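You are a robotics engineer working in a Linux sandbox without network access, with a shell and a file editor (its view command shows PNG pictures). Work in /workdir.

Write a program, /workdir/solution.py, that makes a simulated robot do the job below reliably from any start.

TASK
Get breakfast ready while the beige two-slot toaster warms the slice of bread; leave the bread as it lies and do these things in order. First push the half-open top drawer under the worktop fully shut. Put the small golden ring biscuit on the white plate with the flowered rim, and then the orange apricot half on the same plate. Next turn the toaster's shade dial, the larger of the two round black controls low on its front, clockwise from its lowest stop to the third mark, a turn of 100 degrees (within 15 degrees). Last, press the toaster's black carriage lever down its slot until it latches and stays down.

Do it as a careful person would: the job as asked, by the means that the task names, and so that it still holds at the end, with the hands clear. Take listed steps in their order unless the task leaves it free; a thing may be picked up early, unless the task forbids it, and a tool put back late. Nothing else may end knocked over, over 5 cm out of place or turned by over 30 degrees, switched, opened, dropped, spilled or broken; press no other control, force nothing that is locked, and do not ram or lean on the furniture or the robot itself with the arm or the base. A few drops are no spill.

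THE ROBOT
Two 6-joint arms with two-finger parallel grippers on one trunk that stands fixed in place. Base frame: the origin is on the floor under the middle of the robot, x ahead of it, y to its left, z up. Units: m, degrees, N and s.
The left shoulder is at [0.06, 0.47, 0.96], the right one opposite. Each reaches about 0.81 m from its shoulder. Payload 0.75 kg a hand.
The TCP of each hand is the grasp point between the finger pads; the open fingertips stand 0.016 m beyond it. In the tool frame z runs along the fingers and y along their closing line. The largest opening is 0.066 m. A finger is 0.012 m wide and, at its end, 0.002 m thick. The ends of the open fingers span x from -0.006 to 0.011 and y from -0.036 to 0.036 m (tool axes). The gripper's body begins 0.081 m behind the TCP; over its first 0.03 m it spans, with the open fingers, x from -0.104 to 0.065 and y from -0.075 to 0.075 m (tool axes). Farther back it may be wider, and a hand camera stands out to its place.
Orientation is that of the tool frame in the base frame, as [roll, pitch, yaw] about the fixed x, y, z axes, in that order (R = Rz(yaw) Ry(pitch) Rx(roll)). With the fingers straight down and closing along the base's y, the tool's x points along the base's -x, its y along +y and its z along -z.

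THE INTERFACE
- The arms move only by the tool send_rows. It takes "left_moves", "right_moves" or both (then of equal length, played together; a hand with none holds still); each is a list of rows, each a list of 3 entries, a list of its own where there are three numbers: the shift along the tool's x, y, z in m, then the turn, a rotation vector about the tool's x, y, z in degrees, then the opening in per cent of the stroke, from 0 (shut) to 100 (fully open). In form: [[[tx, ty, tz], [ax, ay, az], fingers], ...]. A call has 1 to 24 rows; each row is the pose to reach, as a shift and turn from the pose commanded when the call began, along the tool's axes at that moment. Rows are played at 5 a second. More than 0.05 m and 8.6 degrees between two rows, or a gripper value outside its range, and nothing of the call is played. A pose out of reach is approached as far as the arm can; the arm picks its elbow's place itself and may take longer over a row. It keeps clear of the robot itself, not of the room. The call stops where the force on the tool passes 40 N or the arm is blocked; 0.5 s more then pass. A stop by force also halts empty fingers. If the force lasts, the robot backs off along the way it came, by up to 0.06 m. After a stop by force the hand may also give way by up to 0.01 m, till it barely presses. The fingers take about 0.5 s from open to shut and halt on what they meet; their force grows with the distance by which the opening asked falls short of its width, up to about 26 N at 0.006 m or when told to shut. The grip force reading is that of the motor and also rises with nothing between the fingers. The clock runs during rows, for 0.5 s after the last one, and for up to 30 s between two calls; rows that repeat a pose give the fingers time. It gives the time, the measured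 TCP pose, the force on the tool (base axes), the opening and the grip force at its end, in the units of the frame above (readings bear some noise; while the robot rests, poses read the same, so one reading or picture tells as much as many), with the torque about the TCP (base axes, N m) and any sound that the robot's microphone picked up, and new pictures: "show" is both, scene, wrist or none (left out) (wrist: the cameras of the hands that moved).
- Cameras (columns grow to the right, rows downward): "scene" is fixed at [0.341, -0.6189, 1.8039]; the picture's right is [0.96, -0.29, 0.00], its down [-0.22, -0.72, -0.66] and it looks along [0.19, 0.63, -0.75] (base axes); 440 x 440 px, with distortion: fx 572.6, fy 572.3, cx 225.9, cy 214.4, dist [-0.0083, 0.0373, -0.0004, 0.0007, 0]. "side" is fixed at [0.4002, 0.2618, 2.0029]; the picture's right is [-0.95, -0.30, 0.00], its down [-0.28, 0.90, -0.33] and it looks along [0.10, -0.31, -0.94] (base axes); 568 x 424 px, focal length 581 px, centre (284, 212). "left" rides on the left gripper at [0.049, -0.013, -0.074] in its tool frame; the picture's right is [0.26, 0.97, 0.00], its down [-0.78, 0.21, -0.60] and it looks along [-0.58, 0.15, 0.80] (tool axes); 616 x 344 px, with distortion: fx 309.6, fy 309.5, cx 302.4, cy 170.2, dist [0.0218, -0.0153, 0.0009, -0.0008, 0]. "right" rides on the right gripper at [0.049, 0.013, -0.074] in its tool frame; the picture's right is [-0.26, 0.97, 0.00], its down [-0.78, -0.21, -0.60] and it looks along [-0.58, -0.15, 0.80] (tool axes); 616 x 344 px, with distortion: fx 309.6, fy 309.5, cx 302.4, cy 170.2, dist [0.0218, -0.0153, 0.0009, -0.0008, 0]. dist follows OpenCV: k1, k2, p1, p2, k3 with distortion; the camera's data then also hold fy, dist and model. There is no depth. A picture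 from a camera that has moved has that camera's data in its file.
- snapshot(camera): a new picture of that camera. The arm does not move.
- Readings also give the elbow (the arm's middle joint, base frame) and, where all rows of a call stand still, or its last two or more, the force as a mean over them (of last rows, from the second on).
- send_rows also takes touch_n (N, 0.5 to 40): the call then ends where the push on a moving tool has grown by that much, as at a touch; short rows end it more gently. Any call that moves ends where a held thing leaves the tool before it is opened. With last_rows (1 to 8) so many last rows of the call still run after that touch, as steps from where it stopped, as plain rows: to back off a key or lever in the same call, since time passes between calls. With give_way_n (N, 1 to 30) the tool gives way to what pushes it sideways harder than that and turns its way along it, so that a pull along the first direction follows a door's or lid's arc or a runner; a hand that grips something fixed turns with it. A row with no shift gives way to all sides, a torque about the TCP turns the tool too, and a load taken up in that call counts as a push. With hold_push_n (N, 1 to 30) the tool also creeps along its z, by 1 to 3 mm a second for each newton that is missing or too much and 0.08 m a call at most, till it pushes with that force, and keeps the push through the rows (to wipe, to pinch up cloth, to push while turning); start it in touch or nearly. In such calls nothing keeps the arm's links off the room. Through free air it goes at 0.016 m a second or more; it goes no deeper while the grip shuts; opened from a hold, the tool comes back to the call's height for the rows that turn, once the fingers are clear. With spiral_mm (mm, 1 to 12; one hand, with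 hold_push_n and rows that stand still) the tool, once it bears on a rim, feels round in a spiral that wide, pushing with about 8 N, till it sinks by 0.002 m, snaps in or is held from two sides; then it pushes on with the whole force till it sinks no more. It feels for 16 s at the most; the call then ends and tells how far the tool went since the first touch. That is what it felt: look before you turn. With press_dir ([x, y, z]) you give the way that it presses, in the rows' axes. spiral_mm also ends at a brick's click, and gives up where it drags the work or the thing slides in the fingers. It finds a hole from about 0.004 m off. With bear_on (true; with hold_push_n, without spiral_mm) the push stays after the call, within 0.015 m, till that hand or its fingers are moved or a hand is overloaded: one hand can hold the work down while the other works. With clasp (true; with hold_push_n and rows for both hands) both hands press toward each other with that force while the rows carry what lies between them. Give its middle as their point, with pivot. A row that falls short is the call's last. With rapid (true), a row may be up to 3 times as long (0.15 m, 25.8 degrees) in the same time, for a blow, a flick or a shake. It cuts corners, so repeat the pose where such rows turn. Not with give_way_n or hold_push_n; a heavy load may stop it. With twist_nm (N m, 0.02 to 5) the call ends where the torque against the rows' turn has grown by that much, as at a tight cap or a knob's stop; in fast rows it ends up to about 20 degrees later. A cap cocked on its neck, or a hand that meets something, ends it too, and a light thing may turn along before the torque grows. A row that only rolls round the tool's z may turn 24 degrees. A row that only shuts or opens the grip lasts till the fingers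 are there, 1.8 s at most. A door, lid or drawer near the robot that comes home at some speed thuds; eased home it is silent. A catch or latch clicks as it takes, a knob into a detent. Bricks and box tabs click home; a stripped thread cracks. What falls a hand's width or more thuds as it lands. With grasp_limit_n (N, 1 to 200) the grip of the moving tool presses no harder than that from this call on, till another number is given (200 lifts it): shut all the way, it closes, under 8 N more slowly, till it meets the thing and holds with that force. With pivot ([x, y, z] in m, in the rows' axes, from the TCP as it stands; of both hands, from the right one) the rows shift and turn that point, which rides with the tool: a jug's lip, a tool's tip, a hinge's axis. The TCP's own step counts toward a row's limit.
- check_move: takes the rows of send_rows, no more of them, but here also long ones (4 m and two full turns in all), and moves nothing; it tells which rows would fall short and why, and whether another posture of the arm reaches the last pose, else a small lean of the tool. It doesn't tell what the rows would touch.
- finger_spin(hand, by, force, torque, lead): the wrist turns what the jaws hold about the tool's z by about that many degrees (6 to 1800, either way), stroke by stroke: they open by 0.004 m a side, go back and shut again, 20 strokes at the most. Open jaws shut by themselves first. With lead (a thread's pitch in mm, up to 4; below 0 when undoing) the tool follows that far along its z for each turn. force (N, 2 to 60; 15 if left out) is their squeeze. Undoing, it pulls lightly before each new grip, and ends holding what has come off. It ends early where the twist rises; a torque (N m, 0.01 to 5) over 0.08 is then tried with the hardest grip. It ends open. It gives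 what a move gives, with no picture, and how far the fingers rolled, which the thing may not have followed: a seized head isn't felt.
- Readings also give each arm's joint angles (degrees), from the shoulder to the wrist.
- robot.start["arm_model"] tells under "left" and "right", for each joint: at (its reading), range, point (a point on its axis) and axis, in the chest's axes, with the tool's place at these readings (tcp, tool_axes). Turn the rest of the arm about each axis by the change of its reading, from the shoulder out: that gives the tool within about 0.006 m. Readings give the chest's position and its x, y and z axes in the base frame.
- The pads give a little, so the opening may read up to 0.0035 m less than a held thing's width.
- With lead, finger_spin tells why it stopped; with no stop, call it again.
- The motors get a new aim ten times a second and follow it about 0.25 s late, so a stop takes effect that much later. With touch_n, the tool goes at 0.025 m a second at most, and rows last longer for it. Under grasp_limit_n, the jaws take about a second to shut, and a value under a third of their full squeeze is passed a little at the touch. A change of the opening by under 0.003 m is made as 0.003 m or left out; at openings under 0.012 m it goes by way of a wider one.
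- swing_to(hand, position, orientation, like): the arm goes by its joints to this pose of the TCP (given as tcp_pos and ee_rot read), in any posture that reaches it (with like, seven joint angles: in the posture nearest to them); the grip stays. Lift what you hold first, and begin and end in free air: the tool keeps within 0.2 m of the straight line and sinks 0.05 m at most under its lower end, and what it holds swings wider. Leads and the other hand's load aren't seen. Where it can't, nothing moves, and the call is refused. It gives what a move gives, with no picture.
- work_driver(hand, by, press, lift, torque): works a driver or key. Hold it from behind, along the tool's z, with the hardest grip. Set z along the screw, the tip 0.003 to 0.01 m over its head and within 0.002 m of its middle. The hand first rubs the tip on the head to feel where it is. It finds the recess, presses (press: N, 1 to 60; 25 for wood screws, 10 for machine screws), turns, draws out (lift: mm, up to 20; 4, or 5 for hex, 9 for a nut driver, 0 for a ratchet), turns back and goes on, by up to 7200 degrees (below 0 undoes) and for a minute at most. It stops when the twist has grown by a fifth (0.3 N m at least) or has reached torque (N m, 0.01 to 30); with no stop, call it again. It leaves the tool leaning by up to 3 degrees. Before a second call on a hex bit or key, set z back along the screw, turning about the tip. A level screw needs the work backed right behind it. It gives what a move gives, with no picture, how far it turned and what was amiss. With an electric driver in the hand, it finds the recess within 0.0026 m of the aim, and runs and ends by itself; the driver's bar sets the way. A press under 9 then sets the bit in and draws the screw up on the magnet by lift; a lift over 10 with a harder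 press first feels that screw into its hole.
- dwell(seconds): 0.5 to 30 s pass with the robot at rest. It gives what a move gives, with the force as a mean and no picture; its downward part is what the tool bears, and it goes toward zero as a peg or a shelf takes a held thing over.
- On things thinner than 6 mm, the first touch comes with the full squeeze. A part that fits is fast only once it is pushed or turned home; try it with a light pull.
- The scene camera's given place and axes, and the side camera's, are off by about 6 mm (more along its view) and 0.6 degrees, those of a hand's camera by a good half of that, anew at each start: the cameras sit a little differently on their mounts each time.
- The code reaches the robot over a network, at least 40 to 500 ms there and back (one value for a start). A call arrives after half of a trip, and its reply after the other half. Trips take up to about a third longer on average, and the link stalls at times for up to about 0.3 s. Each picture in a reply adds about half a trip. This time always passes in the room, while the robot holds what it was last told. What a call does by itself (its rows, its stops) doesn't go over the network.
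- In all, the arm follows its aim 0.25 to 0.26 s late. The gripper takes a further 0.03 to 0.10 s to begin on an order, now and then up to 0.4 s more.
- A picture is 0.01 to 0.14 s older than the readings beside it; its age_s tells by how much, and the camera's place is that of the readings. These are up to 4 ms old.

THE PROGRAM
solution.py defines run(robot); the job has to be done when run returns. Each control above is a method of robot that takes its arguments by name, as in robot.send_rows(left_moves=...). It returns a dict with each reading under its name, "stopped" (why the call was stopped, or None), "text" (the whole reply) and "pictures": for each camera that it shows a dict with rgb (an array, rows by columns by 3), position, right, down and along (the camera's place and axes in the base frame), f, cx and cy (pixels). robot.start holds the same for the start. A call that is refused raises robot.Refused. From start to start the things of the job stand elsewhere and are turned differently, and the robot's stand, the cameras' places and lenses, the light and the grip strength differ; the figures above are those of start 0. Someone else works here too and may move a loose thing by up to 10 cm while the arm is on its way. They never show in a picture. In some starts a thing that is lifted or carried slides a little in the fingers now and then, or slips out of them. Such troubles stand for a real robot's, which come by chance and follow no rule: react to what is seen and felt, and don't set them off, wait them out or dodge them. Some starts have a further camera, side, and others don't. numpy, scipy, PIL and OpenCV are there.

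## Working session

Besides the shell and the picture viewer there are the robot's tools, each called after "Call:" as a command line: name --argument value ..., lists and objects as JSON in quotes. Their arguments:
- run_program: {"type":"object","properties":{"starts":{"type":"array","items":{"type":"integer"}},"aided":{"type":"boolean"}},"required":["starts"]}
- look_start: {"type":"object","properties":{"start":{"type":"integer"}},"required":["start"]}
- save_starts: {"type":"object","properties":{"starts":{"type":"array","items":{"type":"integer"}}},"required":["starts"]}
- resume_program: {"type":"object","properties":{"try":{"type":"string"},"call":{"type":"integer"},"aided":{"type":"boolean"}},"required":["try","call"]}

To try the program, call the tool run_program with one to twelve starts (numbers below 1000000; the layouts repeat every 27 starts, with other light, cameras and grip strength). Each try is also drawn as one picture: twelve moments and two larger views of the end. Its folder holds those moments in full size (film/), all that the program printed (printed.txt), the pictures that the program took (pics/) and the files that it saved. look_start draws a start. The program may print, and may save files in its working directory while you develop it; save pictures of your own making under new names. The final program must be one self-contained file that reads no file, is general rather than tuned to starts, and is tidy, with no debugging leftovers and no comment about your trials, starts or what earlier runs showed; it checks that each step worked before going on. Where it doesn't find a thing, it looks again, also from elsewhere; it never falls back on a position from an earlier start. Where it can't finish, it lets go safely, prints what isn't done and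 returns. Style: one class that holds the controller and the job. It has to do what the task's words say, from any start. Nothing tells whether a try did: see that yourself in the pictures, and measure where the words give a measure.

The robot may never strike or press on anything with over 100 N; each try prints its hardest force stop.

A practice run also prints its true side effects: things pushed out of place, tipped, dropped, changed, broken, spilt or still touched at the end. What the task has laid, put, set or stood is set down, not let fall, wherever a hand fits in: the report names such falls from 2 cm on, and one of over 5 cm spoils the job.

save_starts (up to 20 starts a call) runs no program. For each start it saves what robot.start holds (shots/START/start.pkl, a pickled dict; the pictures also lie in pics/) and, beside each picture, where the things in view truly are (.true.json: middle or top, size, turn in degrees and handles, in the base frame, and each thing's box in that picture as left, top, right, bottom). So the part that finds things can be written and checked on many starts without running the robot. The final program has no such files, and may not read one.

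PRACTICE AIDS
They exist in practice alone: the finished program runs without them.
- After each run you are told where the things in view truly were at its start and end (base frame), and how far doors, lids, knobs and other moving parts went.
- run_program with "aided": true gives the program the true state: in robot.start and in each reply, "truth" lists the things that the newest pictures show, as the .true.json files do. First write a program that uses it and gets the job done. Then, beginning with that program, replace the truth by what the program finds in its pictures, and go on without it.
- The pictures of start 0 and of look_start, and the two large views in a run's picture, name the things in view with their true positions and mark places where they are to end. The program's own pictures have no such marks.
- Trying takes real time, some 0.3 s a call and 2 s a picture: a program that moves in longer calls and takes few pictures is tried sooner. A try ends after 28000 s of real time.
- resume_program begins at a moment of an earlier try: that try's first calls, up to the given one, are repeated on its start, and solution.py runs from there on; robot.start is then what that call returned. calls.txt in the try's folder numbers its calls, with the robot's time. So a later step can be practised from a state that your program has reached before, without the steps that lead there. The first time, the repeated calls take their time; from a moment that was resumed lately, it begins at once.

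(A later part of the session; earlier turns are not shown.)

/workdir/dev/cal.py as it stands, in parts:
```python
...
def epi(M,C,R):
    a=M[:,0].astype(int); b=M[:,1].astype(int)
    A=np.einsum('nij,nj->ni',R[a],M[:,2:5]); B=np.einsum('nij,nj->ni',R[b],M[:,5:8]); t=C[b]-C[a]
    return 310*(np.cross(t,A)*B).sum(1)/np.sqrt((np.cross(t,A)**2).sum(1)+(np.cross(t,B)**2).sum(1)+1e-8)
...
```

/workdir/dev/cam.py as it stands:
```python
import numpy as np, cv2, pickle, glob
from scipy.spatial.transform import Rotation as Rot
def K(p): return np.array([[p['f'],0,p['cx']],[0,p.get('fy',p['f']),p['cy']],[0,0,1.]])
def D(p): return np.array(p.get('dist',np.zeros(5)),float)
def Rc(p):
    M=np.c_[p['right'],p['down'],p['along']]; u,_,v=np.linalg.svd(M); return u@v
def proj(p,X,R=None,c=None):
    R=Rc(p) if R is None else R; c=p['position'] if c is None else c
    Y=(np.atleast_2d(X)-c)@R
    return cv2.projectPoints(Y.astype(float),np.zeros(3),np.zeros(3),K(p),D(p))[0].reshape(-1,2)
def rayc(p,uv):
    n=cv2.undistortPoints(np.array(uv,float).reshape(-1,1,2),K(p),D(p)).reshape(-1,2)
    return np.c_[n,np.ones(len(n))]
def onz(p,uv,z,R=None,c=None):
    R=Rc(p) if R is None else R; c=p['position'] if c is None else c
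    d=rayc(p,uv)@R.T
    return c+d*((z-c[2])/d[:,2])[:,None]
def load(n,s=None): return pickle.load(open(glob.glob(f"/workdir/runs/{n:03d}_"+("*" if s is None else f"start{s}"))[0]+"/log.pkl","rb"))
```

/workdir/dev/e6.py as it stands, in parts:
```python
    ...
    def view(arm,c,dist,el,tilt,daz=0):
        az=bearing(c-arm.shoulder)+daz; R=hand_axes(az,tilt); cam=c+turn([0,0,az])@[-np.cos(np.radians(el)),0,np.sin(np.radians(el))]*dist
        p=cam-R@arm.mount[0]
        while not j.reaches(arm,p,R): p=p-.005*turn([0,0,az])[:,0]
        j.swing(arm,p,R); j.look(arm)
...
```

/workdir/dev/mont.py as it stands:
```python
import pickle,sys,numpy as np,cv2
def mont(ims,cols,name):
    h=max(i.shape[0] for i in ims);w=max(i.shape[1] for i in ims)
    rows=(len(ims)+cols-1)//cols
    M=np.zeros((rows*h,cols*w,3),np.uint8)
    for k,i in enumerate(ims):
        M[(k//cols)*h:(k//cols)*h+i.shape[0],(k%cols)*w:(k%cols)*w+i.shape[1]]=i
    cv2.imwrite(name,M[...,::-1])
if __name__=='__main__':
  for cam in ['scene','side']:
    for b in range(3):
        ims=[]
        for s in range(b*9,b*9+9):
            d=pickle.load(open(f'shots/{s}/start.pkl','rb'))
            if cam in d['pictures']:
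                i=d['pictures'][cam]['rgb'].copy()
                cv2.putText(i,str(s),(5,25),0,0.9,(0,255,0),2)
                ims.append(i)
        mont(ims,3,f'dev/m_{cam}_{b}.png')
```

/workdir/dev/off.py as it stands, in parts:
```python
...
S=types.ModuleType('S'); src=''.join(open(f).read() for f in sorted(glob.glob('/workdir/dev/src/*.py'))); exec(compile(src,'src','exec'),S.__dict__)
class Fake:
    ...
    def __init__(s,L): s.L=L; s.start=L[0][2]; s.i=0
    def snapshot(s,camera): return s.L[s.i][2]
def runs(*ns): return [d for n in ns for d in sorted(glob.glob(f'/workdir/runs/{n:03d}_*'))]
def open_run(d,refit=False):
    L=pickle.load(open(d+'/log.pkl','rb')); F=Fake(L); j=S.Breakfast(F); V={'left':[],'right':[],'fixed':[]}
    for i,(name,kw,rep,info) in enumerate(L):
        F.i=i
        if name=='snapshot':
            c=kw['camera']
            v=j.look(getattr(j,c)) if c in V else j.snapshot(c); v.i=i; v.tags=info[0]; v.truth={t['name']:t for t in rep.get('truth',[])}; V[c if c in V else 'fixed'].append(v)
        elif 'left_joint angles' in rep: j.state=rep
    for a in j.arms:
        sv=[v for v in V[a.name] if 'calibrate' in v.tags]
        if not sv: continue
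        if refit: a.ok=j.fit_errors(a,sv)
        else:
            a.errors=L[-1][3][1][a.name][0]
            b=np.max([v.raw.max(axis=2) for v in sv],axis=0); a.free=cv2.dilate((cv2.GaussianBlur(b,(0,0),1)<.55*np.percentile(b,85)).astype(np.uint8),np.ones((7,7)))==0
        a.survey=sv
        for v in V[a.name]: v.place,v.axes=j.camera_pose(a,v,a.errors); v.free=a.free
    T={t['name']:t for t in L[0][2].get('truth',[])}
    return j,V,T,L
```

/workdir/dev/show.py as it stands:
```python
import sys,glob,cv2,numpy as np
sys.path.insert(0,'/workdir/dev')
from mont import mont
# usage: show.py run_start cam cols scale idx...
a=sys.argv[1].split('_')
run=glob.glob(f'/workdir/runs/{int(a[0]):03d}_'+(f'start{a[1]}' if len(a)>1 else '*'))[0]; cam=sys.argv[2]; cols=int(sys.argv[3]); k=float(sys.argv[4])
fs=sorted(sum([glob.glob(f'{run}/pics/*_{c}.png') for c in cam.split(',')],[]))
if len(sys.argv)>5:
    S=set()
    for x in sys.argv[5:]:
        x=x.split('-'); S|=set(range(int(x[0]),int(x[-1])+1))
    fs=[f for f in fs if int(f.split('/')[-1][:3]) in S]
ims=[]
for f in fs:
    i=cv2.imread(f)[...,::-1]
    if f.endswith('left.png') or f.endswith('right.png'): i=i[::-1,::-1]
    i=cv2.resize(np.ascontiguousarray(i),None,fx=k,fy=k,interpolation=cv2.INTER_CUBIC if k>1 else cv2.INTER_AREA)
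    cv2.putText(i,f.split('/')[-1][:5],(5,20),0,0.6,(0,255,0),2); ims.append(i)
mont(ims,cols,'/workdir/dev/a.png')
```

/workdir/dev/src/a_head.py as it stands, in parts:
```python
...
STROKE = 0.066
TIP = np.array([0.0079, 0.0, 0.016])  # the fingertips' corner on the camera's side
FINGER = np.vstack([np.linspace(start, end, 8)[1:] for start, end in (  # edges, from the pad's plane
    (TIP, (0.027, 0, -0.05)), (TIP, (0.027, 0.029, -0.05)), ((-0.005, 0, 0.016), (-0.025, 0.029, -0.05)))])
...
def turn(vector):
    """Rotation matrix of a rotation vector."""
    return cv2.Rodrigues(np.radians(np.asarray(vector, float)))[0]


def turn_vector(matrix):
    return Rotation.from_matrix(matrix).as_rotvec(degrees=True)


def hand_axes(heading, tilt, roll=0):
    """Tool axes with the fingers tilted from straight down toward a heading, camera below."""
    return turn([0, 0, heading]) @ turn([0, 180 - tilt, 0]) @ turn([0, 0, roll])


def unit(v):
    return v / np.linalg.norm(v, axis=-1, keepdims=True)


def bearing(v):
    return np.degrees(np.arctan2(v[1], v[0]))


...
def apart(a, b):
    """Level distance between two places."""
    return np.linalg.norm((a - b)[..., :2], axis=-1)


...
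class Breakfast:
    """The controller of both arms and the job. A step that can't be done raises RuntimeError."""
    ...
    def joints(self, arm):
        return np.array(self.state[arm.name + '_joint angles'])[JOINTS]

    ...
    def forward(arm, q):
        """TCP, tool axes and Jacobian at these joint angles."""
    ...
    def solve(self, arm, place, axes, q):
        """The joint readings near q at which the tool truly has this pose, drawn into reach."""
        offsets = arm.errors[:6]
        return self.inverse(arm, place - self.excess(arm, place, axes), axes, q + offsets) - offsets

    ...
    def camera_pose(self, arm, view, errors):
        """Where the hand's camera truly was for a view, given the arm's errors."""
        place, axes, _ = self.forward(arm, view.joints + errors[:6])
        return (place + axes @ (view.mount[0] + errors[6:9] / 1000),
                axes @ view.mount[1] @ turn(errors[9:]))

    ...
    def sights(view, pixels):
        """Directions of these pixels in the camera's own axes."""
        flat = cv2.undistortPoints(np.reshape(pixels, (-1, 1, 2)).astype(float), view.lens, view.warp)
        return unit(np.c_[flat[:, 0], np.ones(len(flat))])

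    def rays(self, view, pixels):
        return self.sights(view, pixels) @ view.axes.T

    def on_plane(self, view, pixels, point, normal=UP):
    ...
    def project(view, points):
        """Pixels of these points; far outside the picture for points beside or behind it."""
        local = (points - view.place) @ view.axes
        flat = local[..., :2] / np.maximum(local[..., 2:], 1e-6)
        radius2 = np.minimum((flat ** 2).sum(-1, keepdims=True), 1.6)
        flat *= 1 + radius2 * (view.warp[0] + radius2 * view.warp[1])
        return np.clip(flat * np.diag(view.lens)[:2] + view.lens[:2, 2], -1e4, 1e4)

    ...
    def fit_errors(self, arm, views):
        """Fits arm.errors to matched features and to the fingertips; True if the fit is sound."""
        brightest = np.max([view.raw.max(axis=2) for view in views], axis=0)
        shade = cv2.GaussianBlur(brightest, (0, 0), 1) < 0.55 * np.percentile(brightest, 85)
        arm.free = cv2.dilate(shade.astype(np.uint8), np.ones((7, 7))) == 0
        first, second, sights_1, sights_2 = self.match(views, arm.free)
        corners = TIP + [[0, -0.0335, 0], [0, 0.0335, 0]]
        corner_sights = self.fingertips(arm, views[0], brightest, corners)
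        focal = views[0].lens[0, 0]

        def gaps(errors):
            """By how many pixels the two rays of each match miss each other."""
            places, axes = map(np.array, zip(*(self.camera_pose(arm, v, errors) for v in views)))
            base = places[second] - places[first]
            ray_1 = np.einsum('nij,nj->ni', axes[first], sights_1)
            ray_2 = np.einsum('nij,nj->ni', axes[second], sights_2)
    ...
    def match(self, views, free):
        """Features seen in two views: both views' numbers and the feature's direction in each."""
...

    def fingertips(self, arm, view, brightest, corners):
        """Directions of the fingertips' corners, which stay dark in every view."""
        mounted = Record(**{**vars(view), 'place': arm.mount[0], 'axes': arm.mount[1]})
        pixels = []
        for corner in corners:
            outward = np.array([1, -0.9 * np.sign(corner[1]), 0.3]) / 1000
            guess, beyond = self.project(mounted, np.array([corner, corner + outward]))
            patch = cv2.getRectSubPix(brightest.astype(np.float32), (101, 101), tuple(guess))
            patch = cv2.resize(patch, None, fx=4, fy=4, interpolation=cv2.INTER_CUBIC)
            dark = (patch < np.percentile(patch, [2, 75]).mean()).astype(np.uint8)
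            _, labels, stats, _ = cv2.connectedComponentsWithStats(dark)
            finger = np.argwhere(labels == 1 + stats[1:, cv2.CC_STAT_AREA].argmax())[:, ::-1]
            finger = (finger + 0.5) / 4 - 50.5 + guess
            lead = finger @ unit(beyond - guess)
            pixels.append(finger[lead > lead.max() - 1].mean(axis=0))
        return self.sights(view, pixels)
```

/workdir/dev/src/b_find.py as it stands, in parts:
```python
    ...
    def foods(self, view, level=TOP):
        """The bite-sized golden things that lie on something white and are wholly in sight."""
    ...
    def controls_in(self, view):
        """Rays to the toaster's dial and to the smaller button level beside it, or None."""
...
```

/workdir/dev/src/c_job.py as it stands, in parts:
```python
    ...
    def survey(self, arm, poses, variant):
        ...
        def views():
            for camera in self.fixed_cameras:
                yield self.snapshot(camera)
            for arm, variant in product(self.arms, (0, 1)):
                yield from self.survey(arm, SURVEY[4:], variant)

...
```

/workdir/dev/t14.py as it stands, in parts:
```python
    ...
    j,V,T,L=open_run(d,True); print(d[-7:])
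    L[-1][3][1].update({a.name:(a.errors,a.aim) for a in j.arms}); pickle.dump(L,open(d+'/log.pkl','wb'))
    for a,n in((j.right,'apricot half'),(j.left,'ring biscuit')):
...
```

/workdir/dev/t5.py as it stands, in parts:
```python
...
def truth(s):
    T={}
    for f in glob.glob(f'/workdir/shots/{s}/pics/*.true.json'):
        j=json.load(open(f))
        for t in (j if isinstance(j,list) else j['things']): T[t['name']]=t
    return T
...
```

```bash
cd /workdir; grep -v "calibrate" runs/012_start0/out.txt | cut -c1-150 | sed -n '1,95p'
```

```text
   # edge_in [0.5667 -0.0829]
   # edge_in [0.583 1.4347]
   # toaster_in {dial=[ 0.6994 -0.148   0.9563] inward=[ 0.9998  0.0181 -0.    ]}
   # handle_in [ 0.501 -0.205  0.789]
55 r swing<shut_drawer [ 381.4 -204.1  866.7] tilt 71.7 F [4. 2. 6.] w 0.0659 0.0 0.09 0.0 -0.0
56 r fingers<shut_drawer [ 380.4 -204.6  864.6] tilt 71.4 F [-0.  1.  1.] w 0.0 5.2 0.09 0.0 -0.0
57 r glide<shut_drawer [ 481.2 -203.6  826.8] tilt 71.7 F [-9. -5.  8.] w 0.0 5.0 0.09 0.0 -0.0
   # glide True goal [ 481. -205.  828.] err [ 0.2  1.4 -1.2]
58 r press<shut_drawer [ 488.6 -203.8  827.9] tilt 71.9 F [-8. -6.  7.] w 0.0 4.9 0.09 0.0 -0.0
59 r press<shut_drawer [ 495.1 -203.3  826.5] tilt 71.8 F [-10.  -6.   6.] w 0.0 4.8 0.09 0.0 -0.0
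60 r press<shut_drawer [ 502.7 -203.7  827.2] tilt 71.6 F [-9. -6.  8.] w 0.0 5.2 0.09 0.0 -0.0
61 r press<shut_drawer [ 509.3 -204.3  826.3] tilt 71.7 F [-10.  -6.   8.] w 0.0 4.8 0.09 0.0 -0.0
62 r press<shut_drawer [ 515.5 -202.5  826.2] tilt 71.6 F [-13.  -6.   9.] w 0.0 5.1 0.0899 0.0 -0.0
63 r press<shut_drawer [ 521.1 -202.2  826.1] tilt 71.6 F [-16.  -6.   8.] w 0.0 5.3 0.0845 0.0 -0.0
64 r press<shut_drawer [ 526.9 -202.   826.4] tilt 71.1 F [-15.  -7.   7.] w 0.0 4.9 0.0785 0.0 -0.0
65 r press<shut_drawer [ 533.8 -202.2  826.6] tilt 71.8 F [-15.  -5.   8.] w 0.0 4.7 0.072 0.0 -0.0
66 r press<shut_drawer [ 539.3 -202.   826. ] tilt 71.7 F [-16.  -5.   7.] w 0.0 5.1 0.0662 0.0 -0.0
67 r press<shut_drawer [ 545.  -201.9  826. ] tilt 71.8 F [-17.  -5.   7.] w 0.0 4.9 0.0603 0.0 -0.0
68 r press<shut_drawer [ 551.9 -203.3  826.9] tilt 71.6 F [-15.  -4.   6.] w 0.0 6.0 0.0536 0.0 -0.0
69 r press<shut_drawer [ 559.3 -203.5  826.7] tilt 71.7 F [-17.  -4.   7.] w 0.0 5.4 0.0462 0.0 -0.0
70 r press<shut_drawer [ 566.1 -204.3  827. ] tilt 71.7 F [-17.  -4.   6.] w 0.0 5.0 0.0396 0.0 -0.0
71 r press<shut_drawer [ 573.8 -204.4  826.8] tilt 71.7 F [-17.  -5.   7.] w 0.0 5.0 0.0319 0.0 -0.0
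72 r press<shut_drawer [ 580.7 -204.1  826.6] tilt 71.7 F [-18.  -5.   6.] w 0.0 4.8 0.0248 0.0 -0.0
73 r press<shut_drawer [ 588.2 -203.8  827.7] tilt 71.6 F [-16.  -3.   7.] w 0.0 5.5 0.0171 0.0 -0.0
74 r press<shut_drawer [ 599.2 -210.3  827.7] tilt 71.9 F [-12.  -7.   7.] w 0.0 5.5 0.0 0.0 -0.0 heard: click
   # press True
75 r glide<shift<park<shut_drawer [ 442.9 -236.1  833.2] tilt 72.5 F [  8.   5. -12.] w 0.0 5.0 0.0 0.0 -0.0
   # glide True goal [ 441.4 -237.   827.7] err [1.5 0.9 5.4]
76 r fingers<park<shut_drawer [ 442.4 -236.2  834.2] tilt 72.6 F [  7.   4. -13.] w 0.0655 0.0 0.0 0.0 -0.0
77 r swing<station<park<shut_drawer [ 303.2 -468.6 1141. ] tilt 3.3 F [-1.  1. -9.] w 0.0655 0.0 0.0 0.0 -0.0
78 r swing<station<survey<shut_drawer [ 340.1 -321.2 1001. ] tilt 4.8 F [1. 0. 7.] w 0.0655 0.1 0.0 0.0 -0.0
80 snapshot {'camera': 'right'} snapshot<look<survey<shut_drawer
81 r swing<station<survey<shut_drawer [ 356.5 -205.3  964.8] tilt 14.0 F [-10.  -9.  -2.] w 0.0655 0.0 0.0 0.0 -0.0
83 snapshot {'camera': 'right'} snapshot<look<survey<shut_drawer
84 r swing<station<survey<shut_drawer [ 400.2 -122.1 1072.9] tilt 9.6 F [-16. -18. -11.] w 0.0655 0.0 0.0 0.0 -0.0
86 snapshot {'camera': 'right'} snapshot<look<survey<shut_drawer
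87 r swing<station<survey<shut_drawer [ 463.  -195.  1101.9] tilt 22.4 F [16. 13.  9.] w 0.0655 0.1 0.0 0.0 -0.0
89 snapshot {'camera': 'right'} snapshot<look<survey<shut_drawer
90 r swing<station<survey<shut_drawer [ 305.1 -469.3 1145.7] tilt 4.2 F [11.  2.  8.] w 0.0655 0.1 0.0 0.0 -0.0
   # handle_in [ 0.577 -0.21   0.813]
91 snapshot {'camera': 'scene'} snapshot<views<overview
   # foods [{kind=apricot half place=[ 0.619  -0.0878  0.9185]} {kind=ring biscuit place=[0.7114 0.2743 0.915 ]}]
   # overview [[0.7114 0.2743 0.915 ] [[ 0.619  -0.0878  0.9185]]]
   # stance {place=[0.6954 0.2791 0.9276] gap=0.0238 h-17 t35}
92 l swing<look_at<sight_plate [ 550.1  199.4 1076.3] tilt 23.5 F [-20.  11.  -8.] w 0.0659 0.0 0.0 0.0 -0.0
94 snapshot {'camera': 'left'} snapshot<look<look_at<sight_plate
   # sight_plate [0.6577 0.093  0.931 ]
95 l glide<look_at<sight_food [ 625.1  242.1 1012.2] tilt 27.9 F [-22.   9.  -5.] w 0.0659 0.0 0.0 0.0 -0.0
   # glide True goal [ 624.1  241.2 1014.1] err [ 1.   0.9 -1.9]
97 snapshot {'camera': 'left'} snapshot<look<look_at<sight_food
98 l glide<look_at<sight_food [ 655.5  335.  1012.2] tilt 27.7 F [-16.   3.  -3.] w 0.0659 0.0 0.0 0.0 -0.0
   # glide True goal [ 655.9  336.  1014.1] err [-0.5 -1.  -1.9]
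100 snapshot {'camera': 'left'} snapshot<look<look_at<sight_food
   # level_near 0.9165
   # foods [{kind=ring biscuit place=[0.6851 0.2596 0.9215]}]
   # foods [{kind=ring biscuit place=[0.6849 0.2597 0.9215]}]
   # sight_food [0.685  0.2597 0.9165]
   # stance {place=[0.6833 0.2602 0.9276] gap=0.0238 h-19 t35}
   # plate_stance {place=[0.6318 0.1145 0.9326] gap=0.0155 h-32 t35}
101 l glide<pick [666.3 266.4 981.1] tilt 34.2 F [-4.  2.  4.] w 0.0659 0.0 0.0 0.0 -0.0
   # glide True goal [667.  265.7 987.7] err [-0.8  0.7 -6.6]
103 snapshot {'camera': 'left'} snapshot<look<pick
   # foods []
   # pick False
104 l glide<shift<park [ 591.1  291.2 1020.5] tilt 33.8 F [21. -7.  3.] w 0.0659 0.1 0.0 0.0 -0.0
   # glide True goal [ 590.1  290.8 1021.1] err [ 1.   0.4 -0.6]
105 l swing<station<park [ 305.9  469.2 1144.9] tilt 4.1 F [12. -1.  7.] w 0.0659 0.1 0.0 0.0 -0.0
106 snapshot {'camera': 'scene'} snapshot<views<overview
   # foods [{kind=apricot half place=[ 0.6189 -0.0877  0.9185]} {kind=ring biscuit place=[0.7114 0.2743 0.915 ]}]
   # overview [[0.7114 0.2743 0.915 ] [[ 0.6189 -0.0877  0.9185]]]
   # stance {place=[0.6954 0.2791 0.9276] gap=0.0238 h-17 t35}
107 l swing<look_at<sight_plate [ 549.9  199.1 1076.3] tilt 23.6 F [-20.  11.  -8.] w 0.0659 0.1 0.0 0.0 -0.0
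109 snapshot {'camera': 'left'} snapshot<look<look_at<sight_plate
   # sight_plate [0.6577 0.094  0.931 ]
110 l glide<look_at<sight_food [ 626.1  241.1 1012.8] tilt 28.2 F [-24.  10.  -7.] w 0.0659 0.0 0.0 0.0 -0.0
   # glide True goal [ 624.1  242.1 1014.1] err [ 2.  -0.9 -1.3]
112 snapshot {'camera': 'left'} snapshot<look<look_at<sight_food
113 l glide<look_at<sight_food [ 656.1  336.1 1012.4] tilt 27.8 F [-26.   4.  -8.] w 0.0659 0.1 0.0 0.0 -0.0
   # glide True goal [ 655.8  336.9 1014.1] err [ 0.3 -0.8 -1.7]
115 snapshot {'camera': 'left'} snapshot<look<look_at<sight_food
   # level_near 0.9165
   # foods [{kind=ring biscuit place=[0.6851 0.2595 0.9215]}]
   # foods []
   # sight_food [0.6851 0.2595 0.9165]
   # stance {place=[0.6834 0.2601 0.9276] gap=0.0227 h-19 t35}
   # plate_stance {place=[0.6318 0.1155 0.9326] gap=0.0155 h-32 t35}
116 l glide<pick [666.1 266.1 981.6] tilt 34.7 F [ 5. -1.  6.] w 0.0659 0.0 0.0 0.0 -0.0
   # glide True goal [667.1 265.6 987.7] err [-1.1  0.6 -6.1]
118 snapshot {'camera': 'left'} snapshot<look<pick
   # foods []
   # pick False
119 l glide<shift<park [ 589.1  291.  1019.7] tilt 34.7 F [21. -7.  2.] w 0.0659 0.1 0.0 0.0 -0.0
   # glide True goal [ 589.8  291.2 1020.9] err [-0.6 -0.1 -1.2]
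120 l swing<station<park [ 305.9  469.  1144.9] tilt 4.1 F [11. -1.  8.] w 0.0659 0.0 0.0 0.0 -0.0
121 snapshot {'camera': 'scene'} snapshot<views<overview
```

```bash
cd /workdir; python3 dev/show.py 12 left 2 1 94-104 115
```

```text
Traceback (most recent call last):
  File "/workdir/dev/show.py", line 19, in <module>
    mont(ims,cols,'/workdir/dev/a.png')
    ~~~~^^^^^^^^^^^^^^^^^^^^^^^^^^^^^^^
  File "/workdir/dev/mont.py", line 3, in mont
    h=max(i.shape[0] for i in ims);w=max(i.shape[1] for i in ims)
ValueError: max() iterable argument is empty
```

View /workdir/dev/a.png

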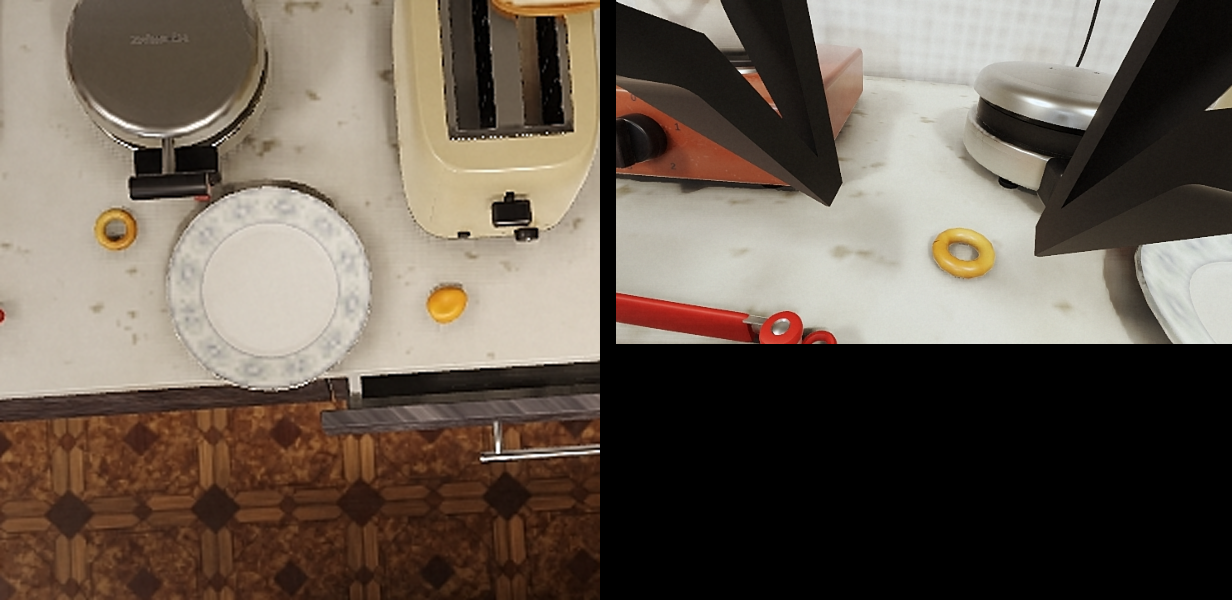

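```bash
cd /workdir; cat > dev/show.py <<'E'
import sys,glob,cv2,pickle,numpy as np
sys.path.insert(0,'/workdir/dev')
from mont import mont
# usage: show.py cols scale run[_start]:i,j-k ...
cols=int(sys.argv[1]); k=float(sys.argv[2]); ims=[]
for arg in sys.argv[3:]:
    r,idx=arg.split(':'); a=r.split('_')
    run=glob.glob(f'/workdir/runs/{int(a[0]):03d}_'+(f'start{a[1]}' if len(a)>1 else '*'))[0]; L=pickle.load(open(run+'/log.pkl','rb'))
    for x in idx.split(','):
        x=x.split('-')
        for n in range(int(x[0]),min(len(L),int(x[-1])+1)):
            if L[n][0]!='snapshot': continue
            c=L[n][1]['camera']; i=L[n][2]['pictures'][c]['rgb']
            if c in('left','right'): i=i[::-1,::-1]
            i=cv2.resize(np.ascontiguousarray(i),None,fx=k,fy=k,interpolation=cv2.INTER_CUBIC if k>1 else cv2.INTER_AREA)
            cv2.putText(i,f'{r}:{n}{c[0]}',(5,20),0,0.6,(0,255,0),2); ims.append(i)
mont(ims,cols,'/workdir/dev/a.png')
E
python3 dev/show.py 2 0.9 12:94-104
```

```text
(no output)
```

View /workdir/dev/a.png

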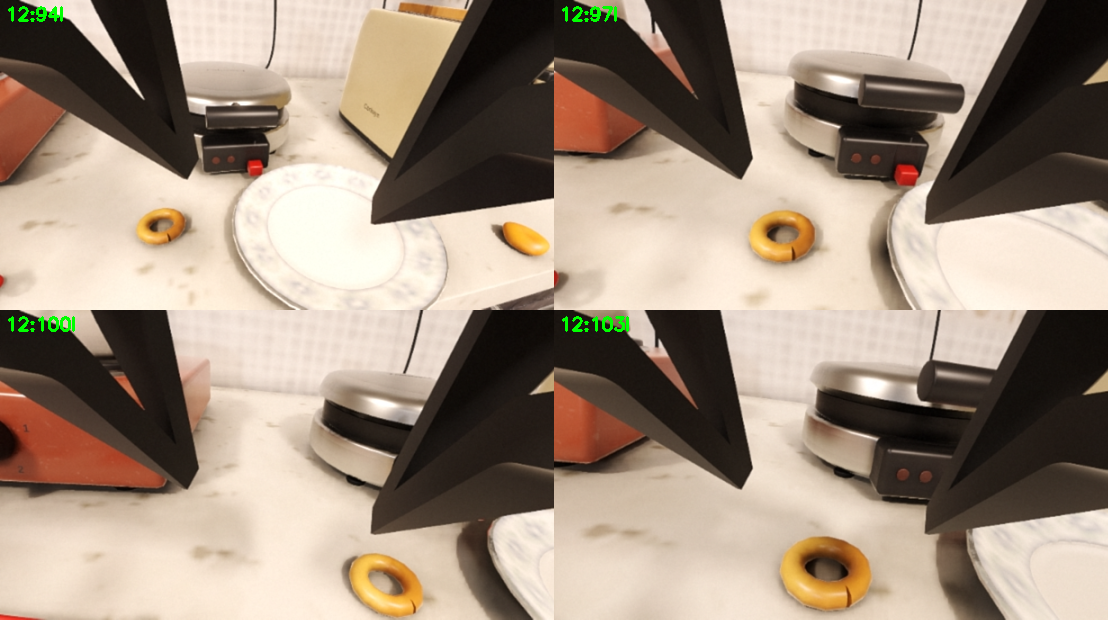

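```bash
cd /workdir/dev; cat > t24.py <<'E'
from off import *
from mont import mont
j,V,T,L=open_run(runs(12)[0]); v=[v for v in V['left'] if v.i==103][0]
golden = (1 - v.green < 0.68 * v.yellow) & (v.red > 0.2) & v.free
g=np.where(golden,v.yellow,0); peak = cv2.dilate(cv2.blur(g, (2, 2)), np.ones((15, 15))); mask=((g > 0.66 * peak) & (peak > 0.48))
f=lambda a:cv2.resize(cv2.cvtColor((np.clip(a,0,1)*255).astype(np.uint8)[::-1,::-1][220:344,230:380].copy(),8),None,fx=2,fy=2)
mont([f(v.yellow),f(v.red),f(golden*1.),f(mask*1.),f(((v.yellow<.42)&(v.red>.25))*1.)],5,'a.png')
E
python3 t24.py
```

```text
Traceback (most recent call last):
  File "/workdir/dev/t24.py", line 3, in <module>
    j,V,T,L=open_run(runs(12)[0]); v=[v for v in V['left'] if v.i==103][0]
            ~~~~~~~~^^^^^^^^^^^^^
  File "/workdir/dev/off.py", line 16, in open_run
    v=j.look(getattr(j,c)) if c in V else j.snapshot(c); v.i=i; v.tags=info[0]; v.truth={t['name']:t for t in rep.get('truth',[])}; V[c if c in V else 'fixed'].append(v)
      ~~~~~~^^^^^^^^^^^^^^
  File "src", line 289, in look
AttributeError: 'Fake' object has no attribute 'dwell'
```

View /workdir/dev/a.png

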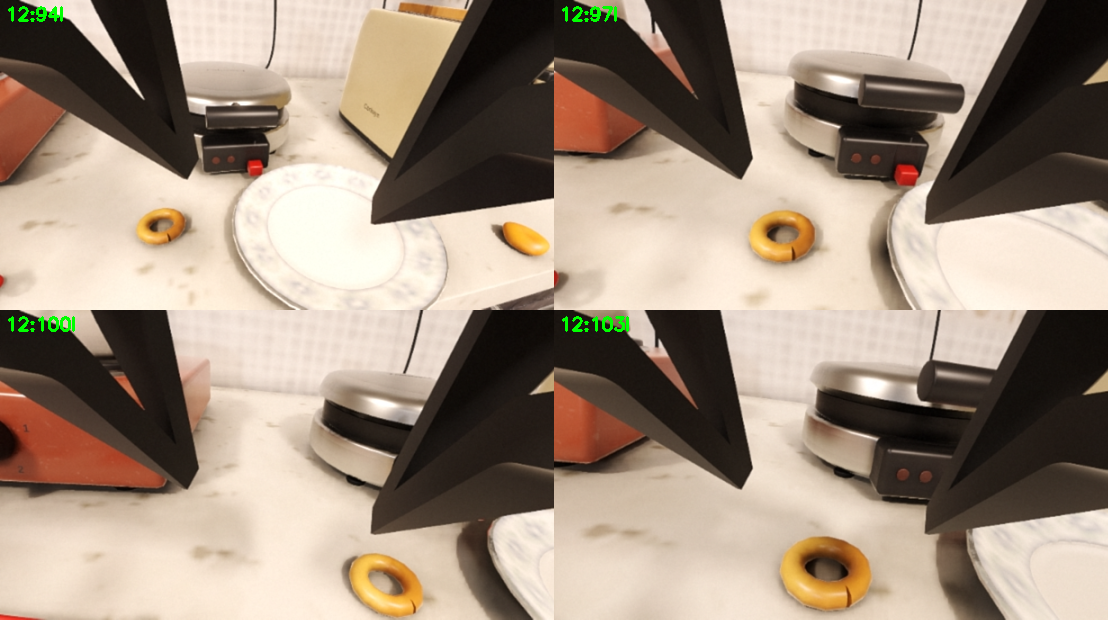

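```bash
cd /workdir/dev; python3 - <<'E'
p='off.py'; s=open(p).read()
s=s.replace("    def snapshot(s,camera): return s.L[s.i][2]","    def snapshot(s,camera): return s.L[s.i][2]\n    def dwell(s,seconds): return s.job.state").replace("j=S.Breakfast(F);","j=F.job=S.Breakfast(F);")
open(p,'w').write(s)
E
python3 t24.py && echo ok
```

```text
ok
```

View /workdir/dev/a.png

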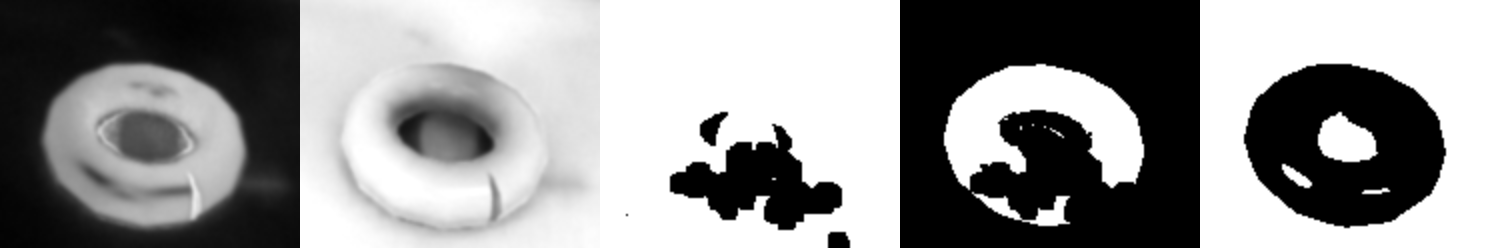

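```bash
cd /workdir/dev; python3 - <<'E'
p='src/a_head.py'; s=open(p).read()
old=s[s.index("        shade = cv2.GaussianBlur(brightest"):s.index("        first, second, sights_1")]
s=s.replace(old,'''        mounted = Record(**{**vars(views[0]), 'place': arm.mount[0], 'axes': arm.mount[1]})
        arm.free = self.between_fingers(mounted, brightest)
''')
s=s.replace("self.fingertips(arm, views[0], brightest, corners)","self.fingertips(mounted, brightest, corners)")
s=s.replace('''    def fingertips(self, arm, view, brightest, corners):
        """Directions of the fingertips' corners, which stay dark in every view."""
        mounted = Record(**{**vars(view), 'place': arm.mount[0], 'axes': arm.mount[1]})
''','''    def between_fingers(self, mounted, brightest):
        """The pixels that the open fingers, dark in every view, leave free."""
        near = np.zeros(brightest.shape, np.uint8)
        finger = np.vstack([TIP, FINGER, 1.2 * FINGER - 0.2 * TIP]) + [0, STROKE / 2, 0]
        for points in (finger, finger * [1, -1, 1]):
            cv2.fillConvexPoly(near, cv2.convexHull(self.project(mounted, points).astype(np.int32)), 1)
        dark = cv2.GaussianBlur(brightest, (0, 0), 1) < 0.55 * np.percentile(brightest, 85)
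        return cv2.dilate(cv2.dilate(near, np.ones((61, 61))) & dark, np.ones((7, 7))) == 0

    def fingertips(self, mounted, brightest, corners):
        """Directions of the fingertips' corners."""
''').replace("return self.sights(view, pixels)\n","return self.sights(mounted, pixels)\n")
s=s.replace("        return self.sights(view, pixels)","        return self.sights(mounted, pixels)") if s.rstrip().endswith("return self.sights(view, pixels)") else s
open(p,'w').write(s)
p='off.py'; s=open(p).read()
old=s[s.index("            b=np.max("):s.index("        a.survey=sv")]
s=s.replace(old,"            a.free=j.between_fingers(mounted(a,sv[0]),np.max([v.raw.max(axis=2) for v in sv],axis=0))\n").replace("def open_run","def mounted(a,v): return S.Record(**{**vars(v),'place':a.mount[0],'axes':a.mount[1]})\ndef open_run")
open(p,'w').write(s)
E
grep -n "def rays" -A1 src/a_head.py; tail -2 src/a_head.py
cat > t25.py <<'E'
from off import *
from mont import mont
ims=[]
for d in runs(12,10)[:4]:
    j,V,T,L=open_run(d)
    for a in j.arms:
        v=a.survey[6]; im=v.raw.copy(); im[~a.free,1]//=2; im[~a.free,0]=150; ims.append(cv2.resize(im[::-1,::-1],None,fx=.55,fy=.55))
mont(ims,4,'a.png')
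E
python3 t25.py
```

```text
318:    def rays(self, view, pixels):
319-        return self.sights(view, pixels) @ view.axes.T
            pixels.append(finger[lead > lead.max() - 1].mean(axis=0))
        return self.sights(mounted, pixels)
```

View /workdir/dev/a.png

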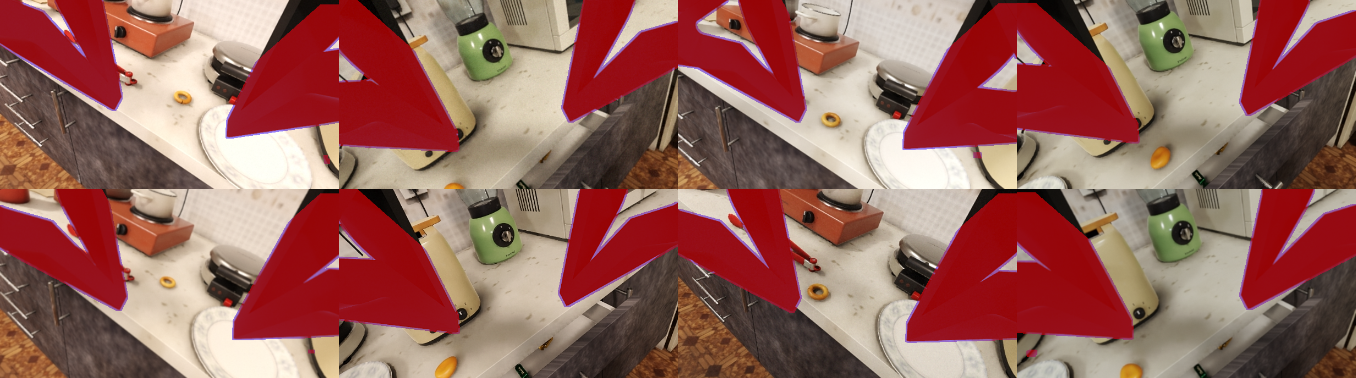

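```bash
cd /workdir/dev; python3 - <<'E'
p='src/a_head.py'; s=open(p).read()
a=s.index('FINGER = '); b=s.index('BODY = ')
s=s[:a]+'''FINGER = np.vstack([np.linspace((end, 0, 0.016), (root, flare, -0.05), 8)[1:]  # from its pad's plane
                    for end, root in ((0.0079, 0.027), (-0.005, -0.025)) for flare in (0, 0.029)])
'''+s[b:]
open(p,'w').write(s)
E
cat > t26.py <<'E'
from off import *
from scipy.optimize import least_squares
import cal
def anchors(j,vs,T):
    O=[]; dial=np.array(T['toaster browning dial']['centre'])
    for k,v in enumerate(vs):
        c=j.controls_in(v)
        if c: O+=[(k,*(c[0]@v.axes),*(dial+[.002,0,0]),1),(k,*(c[1]@v.axes),*(dial+[.005,.06,0]),1)]
        for fd in j.foods(v):
            t=v.truth.get(fd.kind,T[fd.kind])
            if S.apart(fd.place,np.array(t['centre']))<.04: O.append((k,*(S.unit(fd.place-v.place)@v.axes),*t['centre'],.5))
    return np.array(O)
def fit(j,a,vs,M,O=None,plane=0,prior=S.SPREAD):
    f,s,A,B=M; M=np.c_[f,s,A,B]
    _,pair,cn=np.unique(f*99+s,return_inverse=True,return_counts=True); w=np.minimum(1,np.sqrt(12/cn[pair]))
    corners=S.TIP+[[0,-.0335,0],[0,.0335,0]]; cs=j.fingertips(mounted(a,vs[0]),np.max([v.raw.max(2) for v in a.survey],0),corners)
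    def pts(e):
        C,R=map(np.array,zip(*[j.camera_pose(a,v,e) for v in vs])); r1=np.einsum('nij,nj->ni',R[f],A); r2=np.einsum('nij,nj->ni',R[s],B); n=np.cross(r1,r2)
        t=(np.cross(C[s]-C[f],r2)*n).sum(1)/(n*n).sum(1); return C[f]+r1*t[:,None],t,np.linalg.norm(n,axis=1),r1
    if plane:
        P,t,sn,r1=pts(a.errors); sig=t*np.abs(r1[:,2])/sn*.7/310; on=(np.abs(P[:,2]-.91)<.015)&(P[:,0]>.59)&(sig<.004)
    def res(e):
        C,R=map(np.array,zip(*[j.camera_pose(a,v,e) for v in vs])); g=cal.epi(M,C,R)/.6; r=[]
        if O is not None:
            k=O[:,0].astype(int); an=((np.einsum('nji,nj->ni',R[k],S.unit(O[:,4:7]-C[k]))-O[:,1:4])*310*O[:,7:8]).ravel()/.5; r=an/(1+an*an/9)**.25
        if plane: h=(pts(e)[0][on,2]-.91)/np.hypot(sig[on],.001); r=np.r_[r,plane*w[on]*h/(1+h*h)**.35]
        tips=S.unit(corners-a.mount[0]-e[6:9]/1000)@a.mount[1]@S.turn(e[9:])
        return np.r_[w*g/(1+g*g)**.35,r,310*(tips-cs).ravel()/.3,e/prior]
    e=least_squares(res,a.errors,x_scale=S.SPREAD).x
    if O is None: e[0]=a.errors[0]
    return e,(on.sum() if plane else np.median(np.abs(cal.epi(M,*map(np.array,zip(*[j.camera_pose(a,v,e) for v in vs]))))).round(2))
def ev(j,a,e,et,c):
    R=S.hand_axes(S.bearing(c-a.shoulder),45); q=j.solve(a,c,R,np.array([a.axes[0,2]*S.bearing(c-a.shoulder),50,40,0,40,0.])); e=e.copy(); e[0]=et[0]
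    return ((j.forward(a,q+e[:6])[0]-j.forward(a,q+et[:6])[0])@S.turn([0,0,S.bearing(c-a.shoulder)])*1e3).round(1)
if __name__=='__main__':
 for d in runs(*map(int,sys.argv[1:])):
  j,V,T,L=open_run(d,True)
  for a,n in((j.right,'apricot half'),(j.left,'ring biscuit')):
    vs=V[a.name][:13]; c=np.array(T[n]['centre']); Ma=list(j.match(vs,a.free)); Ms=list(j.match(a.survey,a.free)); O=anchors(j,vs,T)
    et,m=fit(j,a,vs,Ma,O); ea,_=fit(j,a,vs,Ma); ep,n1=fit(j,a,a.survey,Ms,plane=1); eq,n2=fit(j,a,vs,Ma,plane=1)
    print(d[-7:],a.name[0],et[1:6].round(1),m,'survey',ev(j,a,a.errors,et,c),'all',ev(j,a,ea,et,c),'plane',ev(j,a,ep,et,c),n1,'both',ev(j,a,eq,et,c),n2)
E
python3 t26.py 12 9 10
```

```text
_start0 r [ 0.1 -0.3 -3.5 -1.3  6.3] 0.3 survey [ 1.5 -0.2  6.3] all [ 1.3 -0.2  6.3] plane [ 1.5 -0.3  3.9] 17 both [ 1.5 -0.2  4.5] 21
_start0 l [-0.2 -0.5  0.2  3.2 -3.3] 0.14 survey [-0.3 -0.  -0.5] all [-0.5 -0.   0.3] plane [-0.3  0.1 -3.9] 51 both [-0.8  0.  -4.6] 79
start13 r [-0.   0.1 -4.  -0.1  2.7] 0.19 survey [ 0.3 -0.1  0.7] all [ 0.3 -0.   1.5] plane [ 0.4 -0.1 -0. ] 33 both [ 0.3 -0.  -0.1] 37
start13 l [ 0.1 -0.2  0.4 -0.  -5.1] 0.1 survey [-0.2  0.  -0.8] all [-0.1  0.  -0.3] plane [-0.1  0.  -1.1] 73 both [-0.2  0.  -1.6] 102
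start10 r [-0.1  0.1 -0.2 -0.7  2.2] 0.2 survey [ 1.2 -0.1  1.5] all [ 0.9 -0.1  2.1] plane [ 1.  -0.1 -0.1] 33 both [ 0.8 -0.1  0. ] 44
start10 l [ 0.   0.  -3.6 -0.8 -3.7] 0.12 survey [ 0.3  0.  -1.5] all [ 0.3  0.  -1. ] plane [ 0.3  0.  -3.3] 70 both [-0.   0.  -3.4] 120
start11 r [ 0.5 -0.5 -1.7 -0.9 -0. ] 0.26 survey [ 0.7 -0.2  3.1] all [ 0.9 -0.2  2.5] plane [ 0.7 -0.2  2.5] 16 both [ 0.9 -0.2  1.1] 28
start11 l [ 0.  -0.2 -1.7 -0.2  0.5] 0.13 survey [ 0.3  0.  -3.4] all [ 0.1  0.  -2.8] plane [ 0.3 -0.  -3. ] 59 both [ 0.2  0.  -3.3] 71
start14 r [ 0.2 -0.6 -1.  -0.6 -0.7] 0.24 survey [ 0.6 -0.2 -2.9] all [ 0.7 -0.2 -2.7] plane [ 0.3 -0.1 -0.5] 26 both [ 0.6 -0.1 -1.6] 38
start14 l [-0.  -0.3  1.8  2.   1.1] 0.28 survey [-2.2 -0.  -3.2] all [-1.8 -0.  -3.3] plane [-2.5 -0.  -4.9] 71 both [-2.3 -0.  -6.4] 142
start17 r [-0.  -0.2  2.4  0.   3.2] 0.25 survey [ 0.1 -0.1  0.5] all [ 0.2 -0.1  0.7] plane [-0.2 -0.1 -0.6] 35 both [-0.  -0.1 -0.6] 39
start17 l [ 0.2 -0.5  0.8  0.9 -0.1] 0.39 survey [-1.3  0.  -4.6] all [-0.9  0.1 -7.2] plane [-1.3  0.  -4.1] 85 both [-0.9  0.1 -9.1] 135
start20 r [-0.1 -0.1 -1.4  0.1  0.3] 0.26 survey [ 0.8 -0.1  3.6] all [ 0.4 -0.   5.3] plane [ 0.7 -0.1  1.4] 20 both [ 0.5 -0.1  1.5] 29
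start20 l [-0.  -0.3 -3.8  0.8  0.2] 0.18 survey [-1.   0.1 -1.6] all [-0.8  0.  -1.2] plane [-0.9  0.1 -1.8] 71 both [-0.9  0.  -1.6] 111
_start8 r [ 0.1 -0.2  3.4  1.1 -3.5] 0.14 survey [-0.4  0.1  1.4] all [-0.6  0.1  1.9] plane [-0.5  0.1  0.1] 24 both [-0.7  0.1  0.2] 41
_start8 l [-0.2 -0.  -1.9  1.3  0.8] 0.15 survey [-0.3  0.  -2.5] all [-0.4  0.  -1.5] plane [-0.3  0.1 -5. ] 62 both [-0.7  0.1 -3.8] 93
```

```bash
cd /workdir/dev; cat > t27.py <<'E'
from off import *
j,V,T,L=open_run(runs(12)[0]); a=j.left; print(a.errors.round(2))
c=np.array(T['ring biscuit']['centre']); P=[];R=[]
for v in V['left'][:17]:
    f=[f for f in j.foods(v) if S.apart(f.place,c)<.04]
    if f: P.append(v.place);R.append(S.unit(f[0].place-v.place)); print(v.i,(v.place*1e3).round(),((f[0].place-c)*1e3).round(1),v.joints.round(1), np.linalg.norm(v.mount[0]-a.mount[0]).round(5),S.turn_vector(v.mount[1]@a.mount[1].T).round(2))
print(T['ring biscuit'])
E
python3 t27.py
```

```text
[ 0.08 -0.14 -0.51  0.22  3.44 -3.14  2.44 -1.8   2.06  0.4   0.15 -0.09]
5 [ 260.  576. 1156.] [ 2.4 -9.   0. ] [-26.4 -19.  104.3  11.5  87.  -51.2] 0.00036 [-0.07  0.   -0.1 ]
8 [ 290.  473. 1098.] [ 3.9 -8.7  0. ] [  4.2 -22.2 117.5   2.2  66.4 -41.2] 0.00093 [ 0.14  0.14 -0.01]
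14 [ 285.  195. 1024.] [13.4  1.1  0. ] [ 47.3   4.3 104.5 -12.2  62.6  52.1] 0.00083 [ 0.01  0.07 -0.1 ]
17 [ 335.  103. 1140.] [-0.2  0.8  0. ] [49.2 24.4 53.6 -8.6 97.7 57.6] 0.00069 [ 0.02  0.02 -0.09]
20 [ 388.  177. 1154.] [-1.6 -0.   0. ] [38.1 11.9 69.9 -9.7 77.7 58.1] 0.00063 [ 0.04  0.03 -0.07]
23 [ 405.  359. 1086.] [ 0.9 -4.8  0. ] [ 18.4  -0.2  97.7   3.6  55.1 -27.9] 0.00073 [ 0.13  0.01 -0.08]
26 [ 345.  427. 1201.] [-1.7 -4.4  0. ] [ 6.4 -8.1 84.7  2.9 86.  -8.5] 0.00049 [ 0.04 -0.   -0.06]
94 [ 478.  225. 1121.] [-3.6 -0.2  0. ] [28.6 26.4 53.4  0.4 73.9  1.5] 0.00015 [ 0.1 -0.  -0.1]
97 [ 546.  253. 1051.] [-4.  -1.1  0. ] [22.5 34.  54.3 -2.3 61.   7.7] 9e-05 [ 0.08  0.03 -0.03]
100 [ 576.  347. 1051.] [-5.7 -5.7  0. ] [11.7 34.5 53.3  3.1 61.9 -4.5] 0.00091 [ 0.02  0.06 -0.14]
103 [ 583.  279. 1011.] [-5.1 -2.7  0. ] [18.6 37.1 56.9 -0.3 49.1  3.1] 0.00084 [-0.   -0.01 -0.11]
109 [ 478.  224. 1122.] [-4.  -0.3  0. ] [28.6 26.4 53.3  0.5 73.8  1.7] 0.00048 [ 0.01 -0.01 -0.03]
112 [ 547.  253. 1052.] [-4.  -1.1  0. ] [22.6 34.  54.2 -2.5 60.9  7.7] 0.00075 [-0.02  0.01 -0.14]
118 [ 583.  278. 1010.] [-5.  -2.8  0. ] [18.6 36.7 57.8 -0.6 48.2  3.4] 0.00078 [ 0.04  0.04 -0.03]
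{'name': 'ring biscuit', 'centre': [0.696, 0.261, 0.915], 'size': [0.039, 0.045, 0.011], 'yaw': -159.0, 'tilt': 0, 'foot_top_z': [0.91, 0.921]}
```

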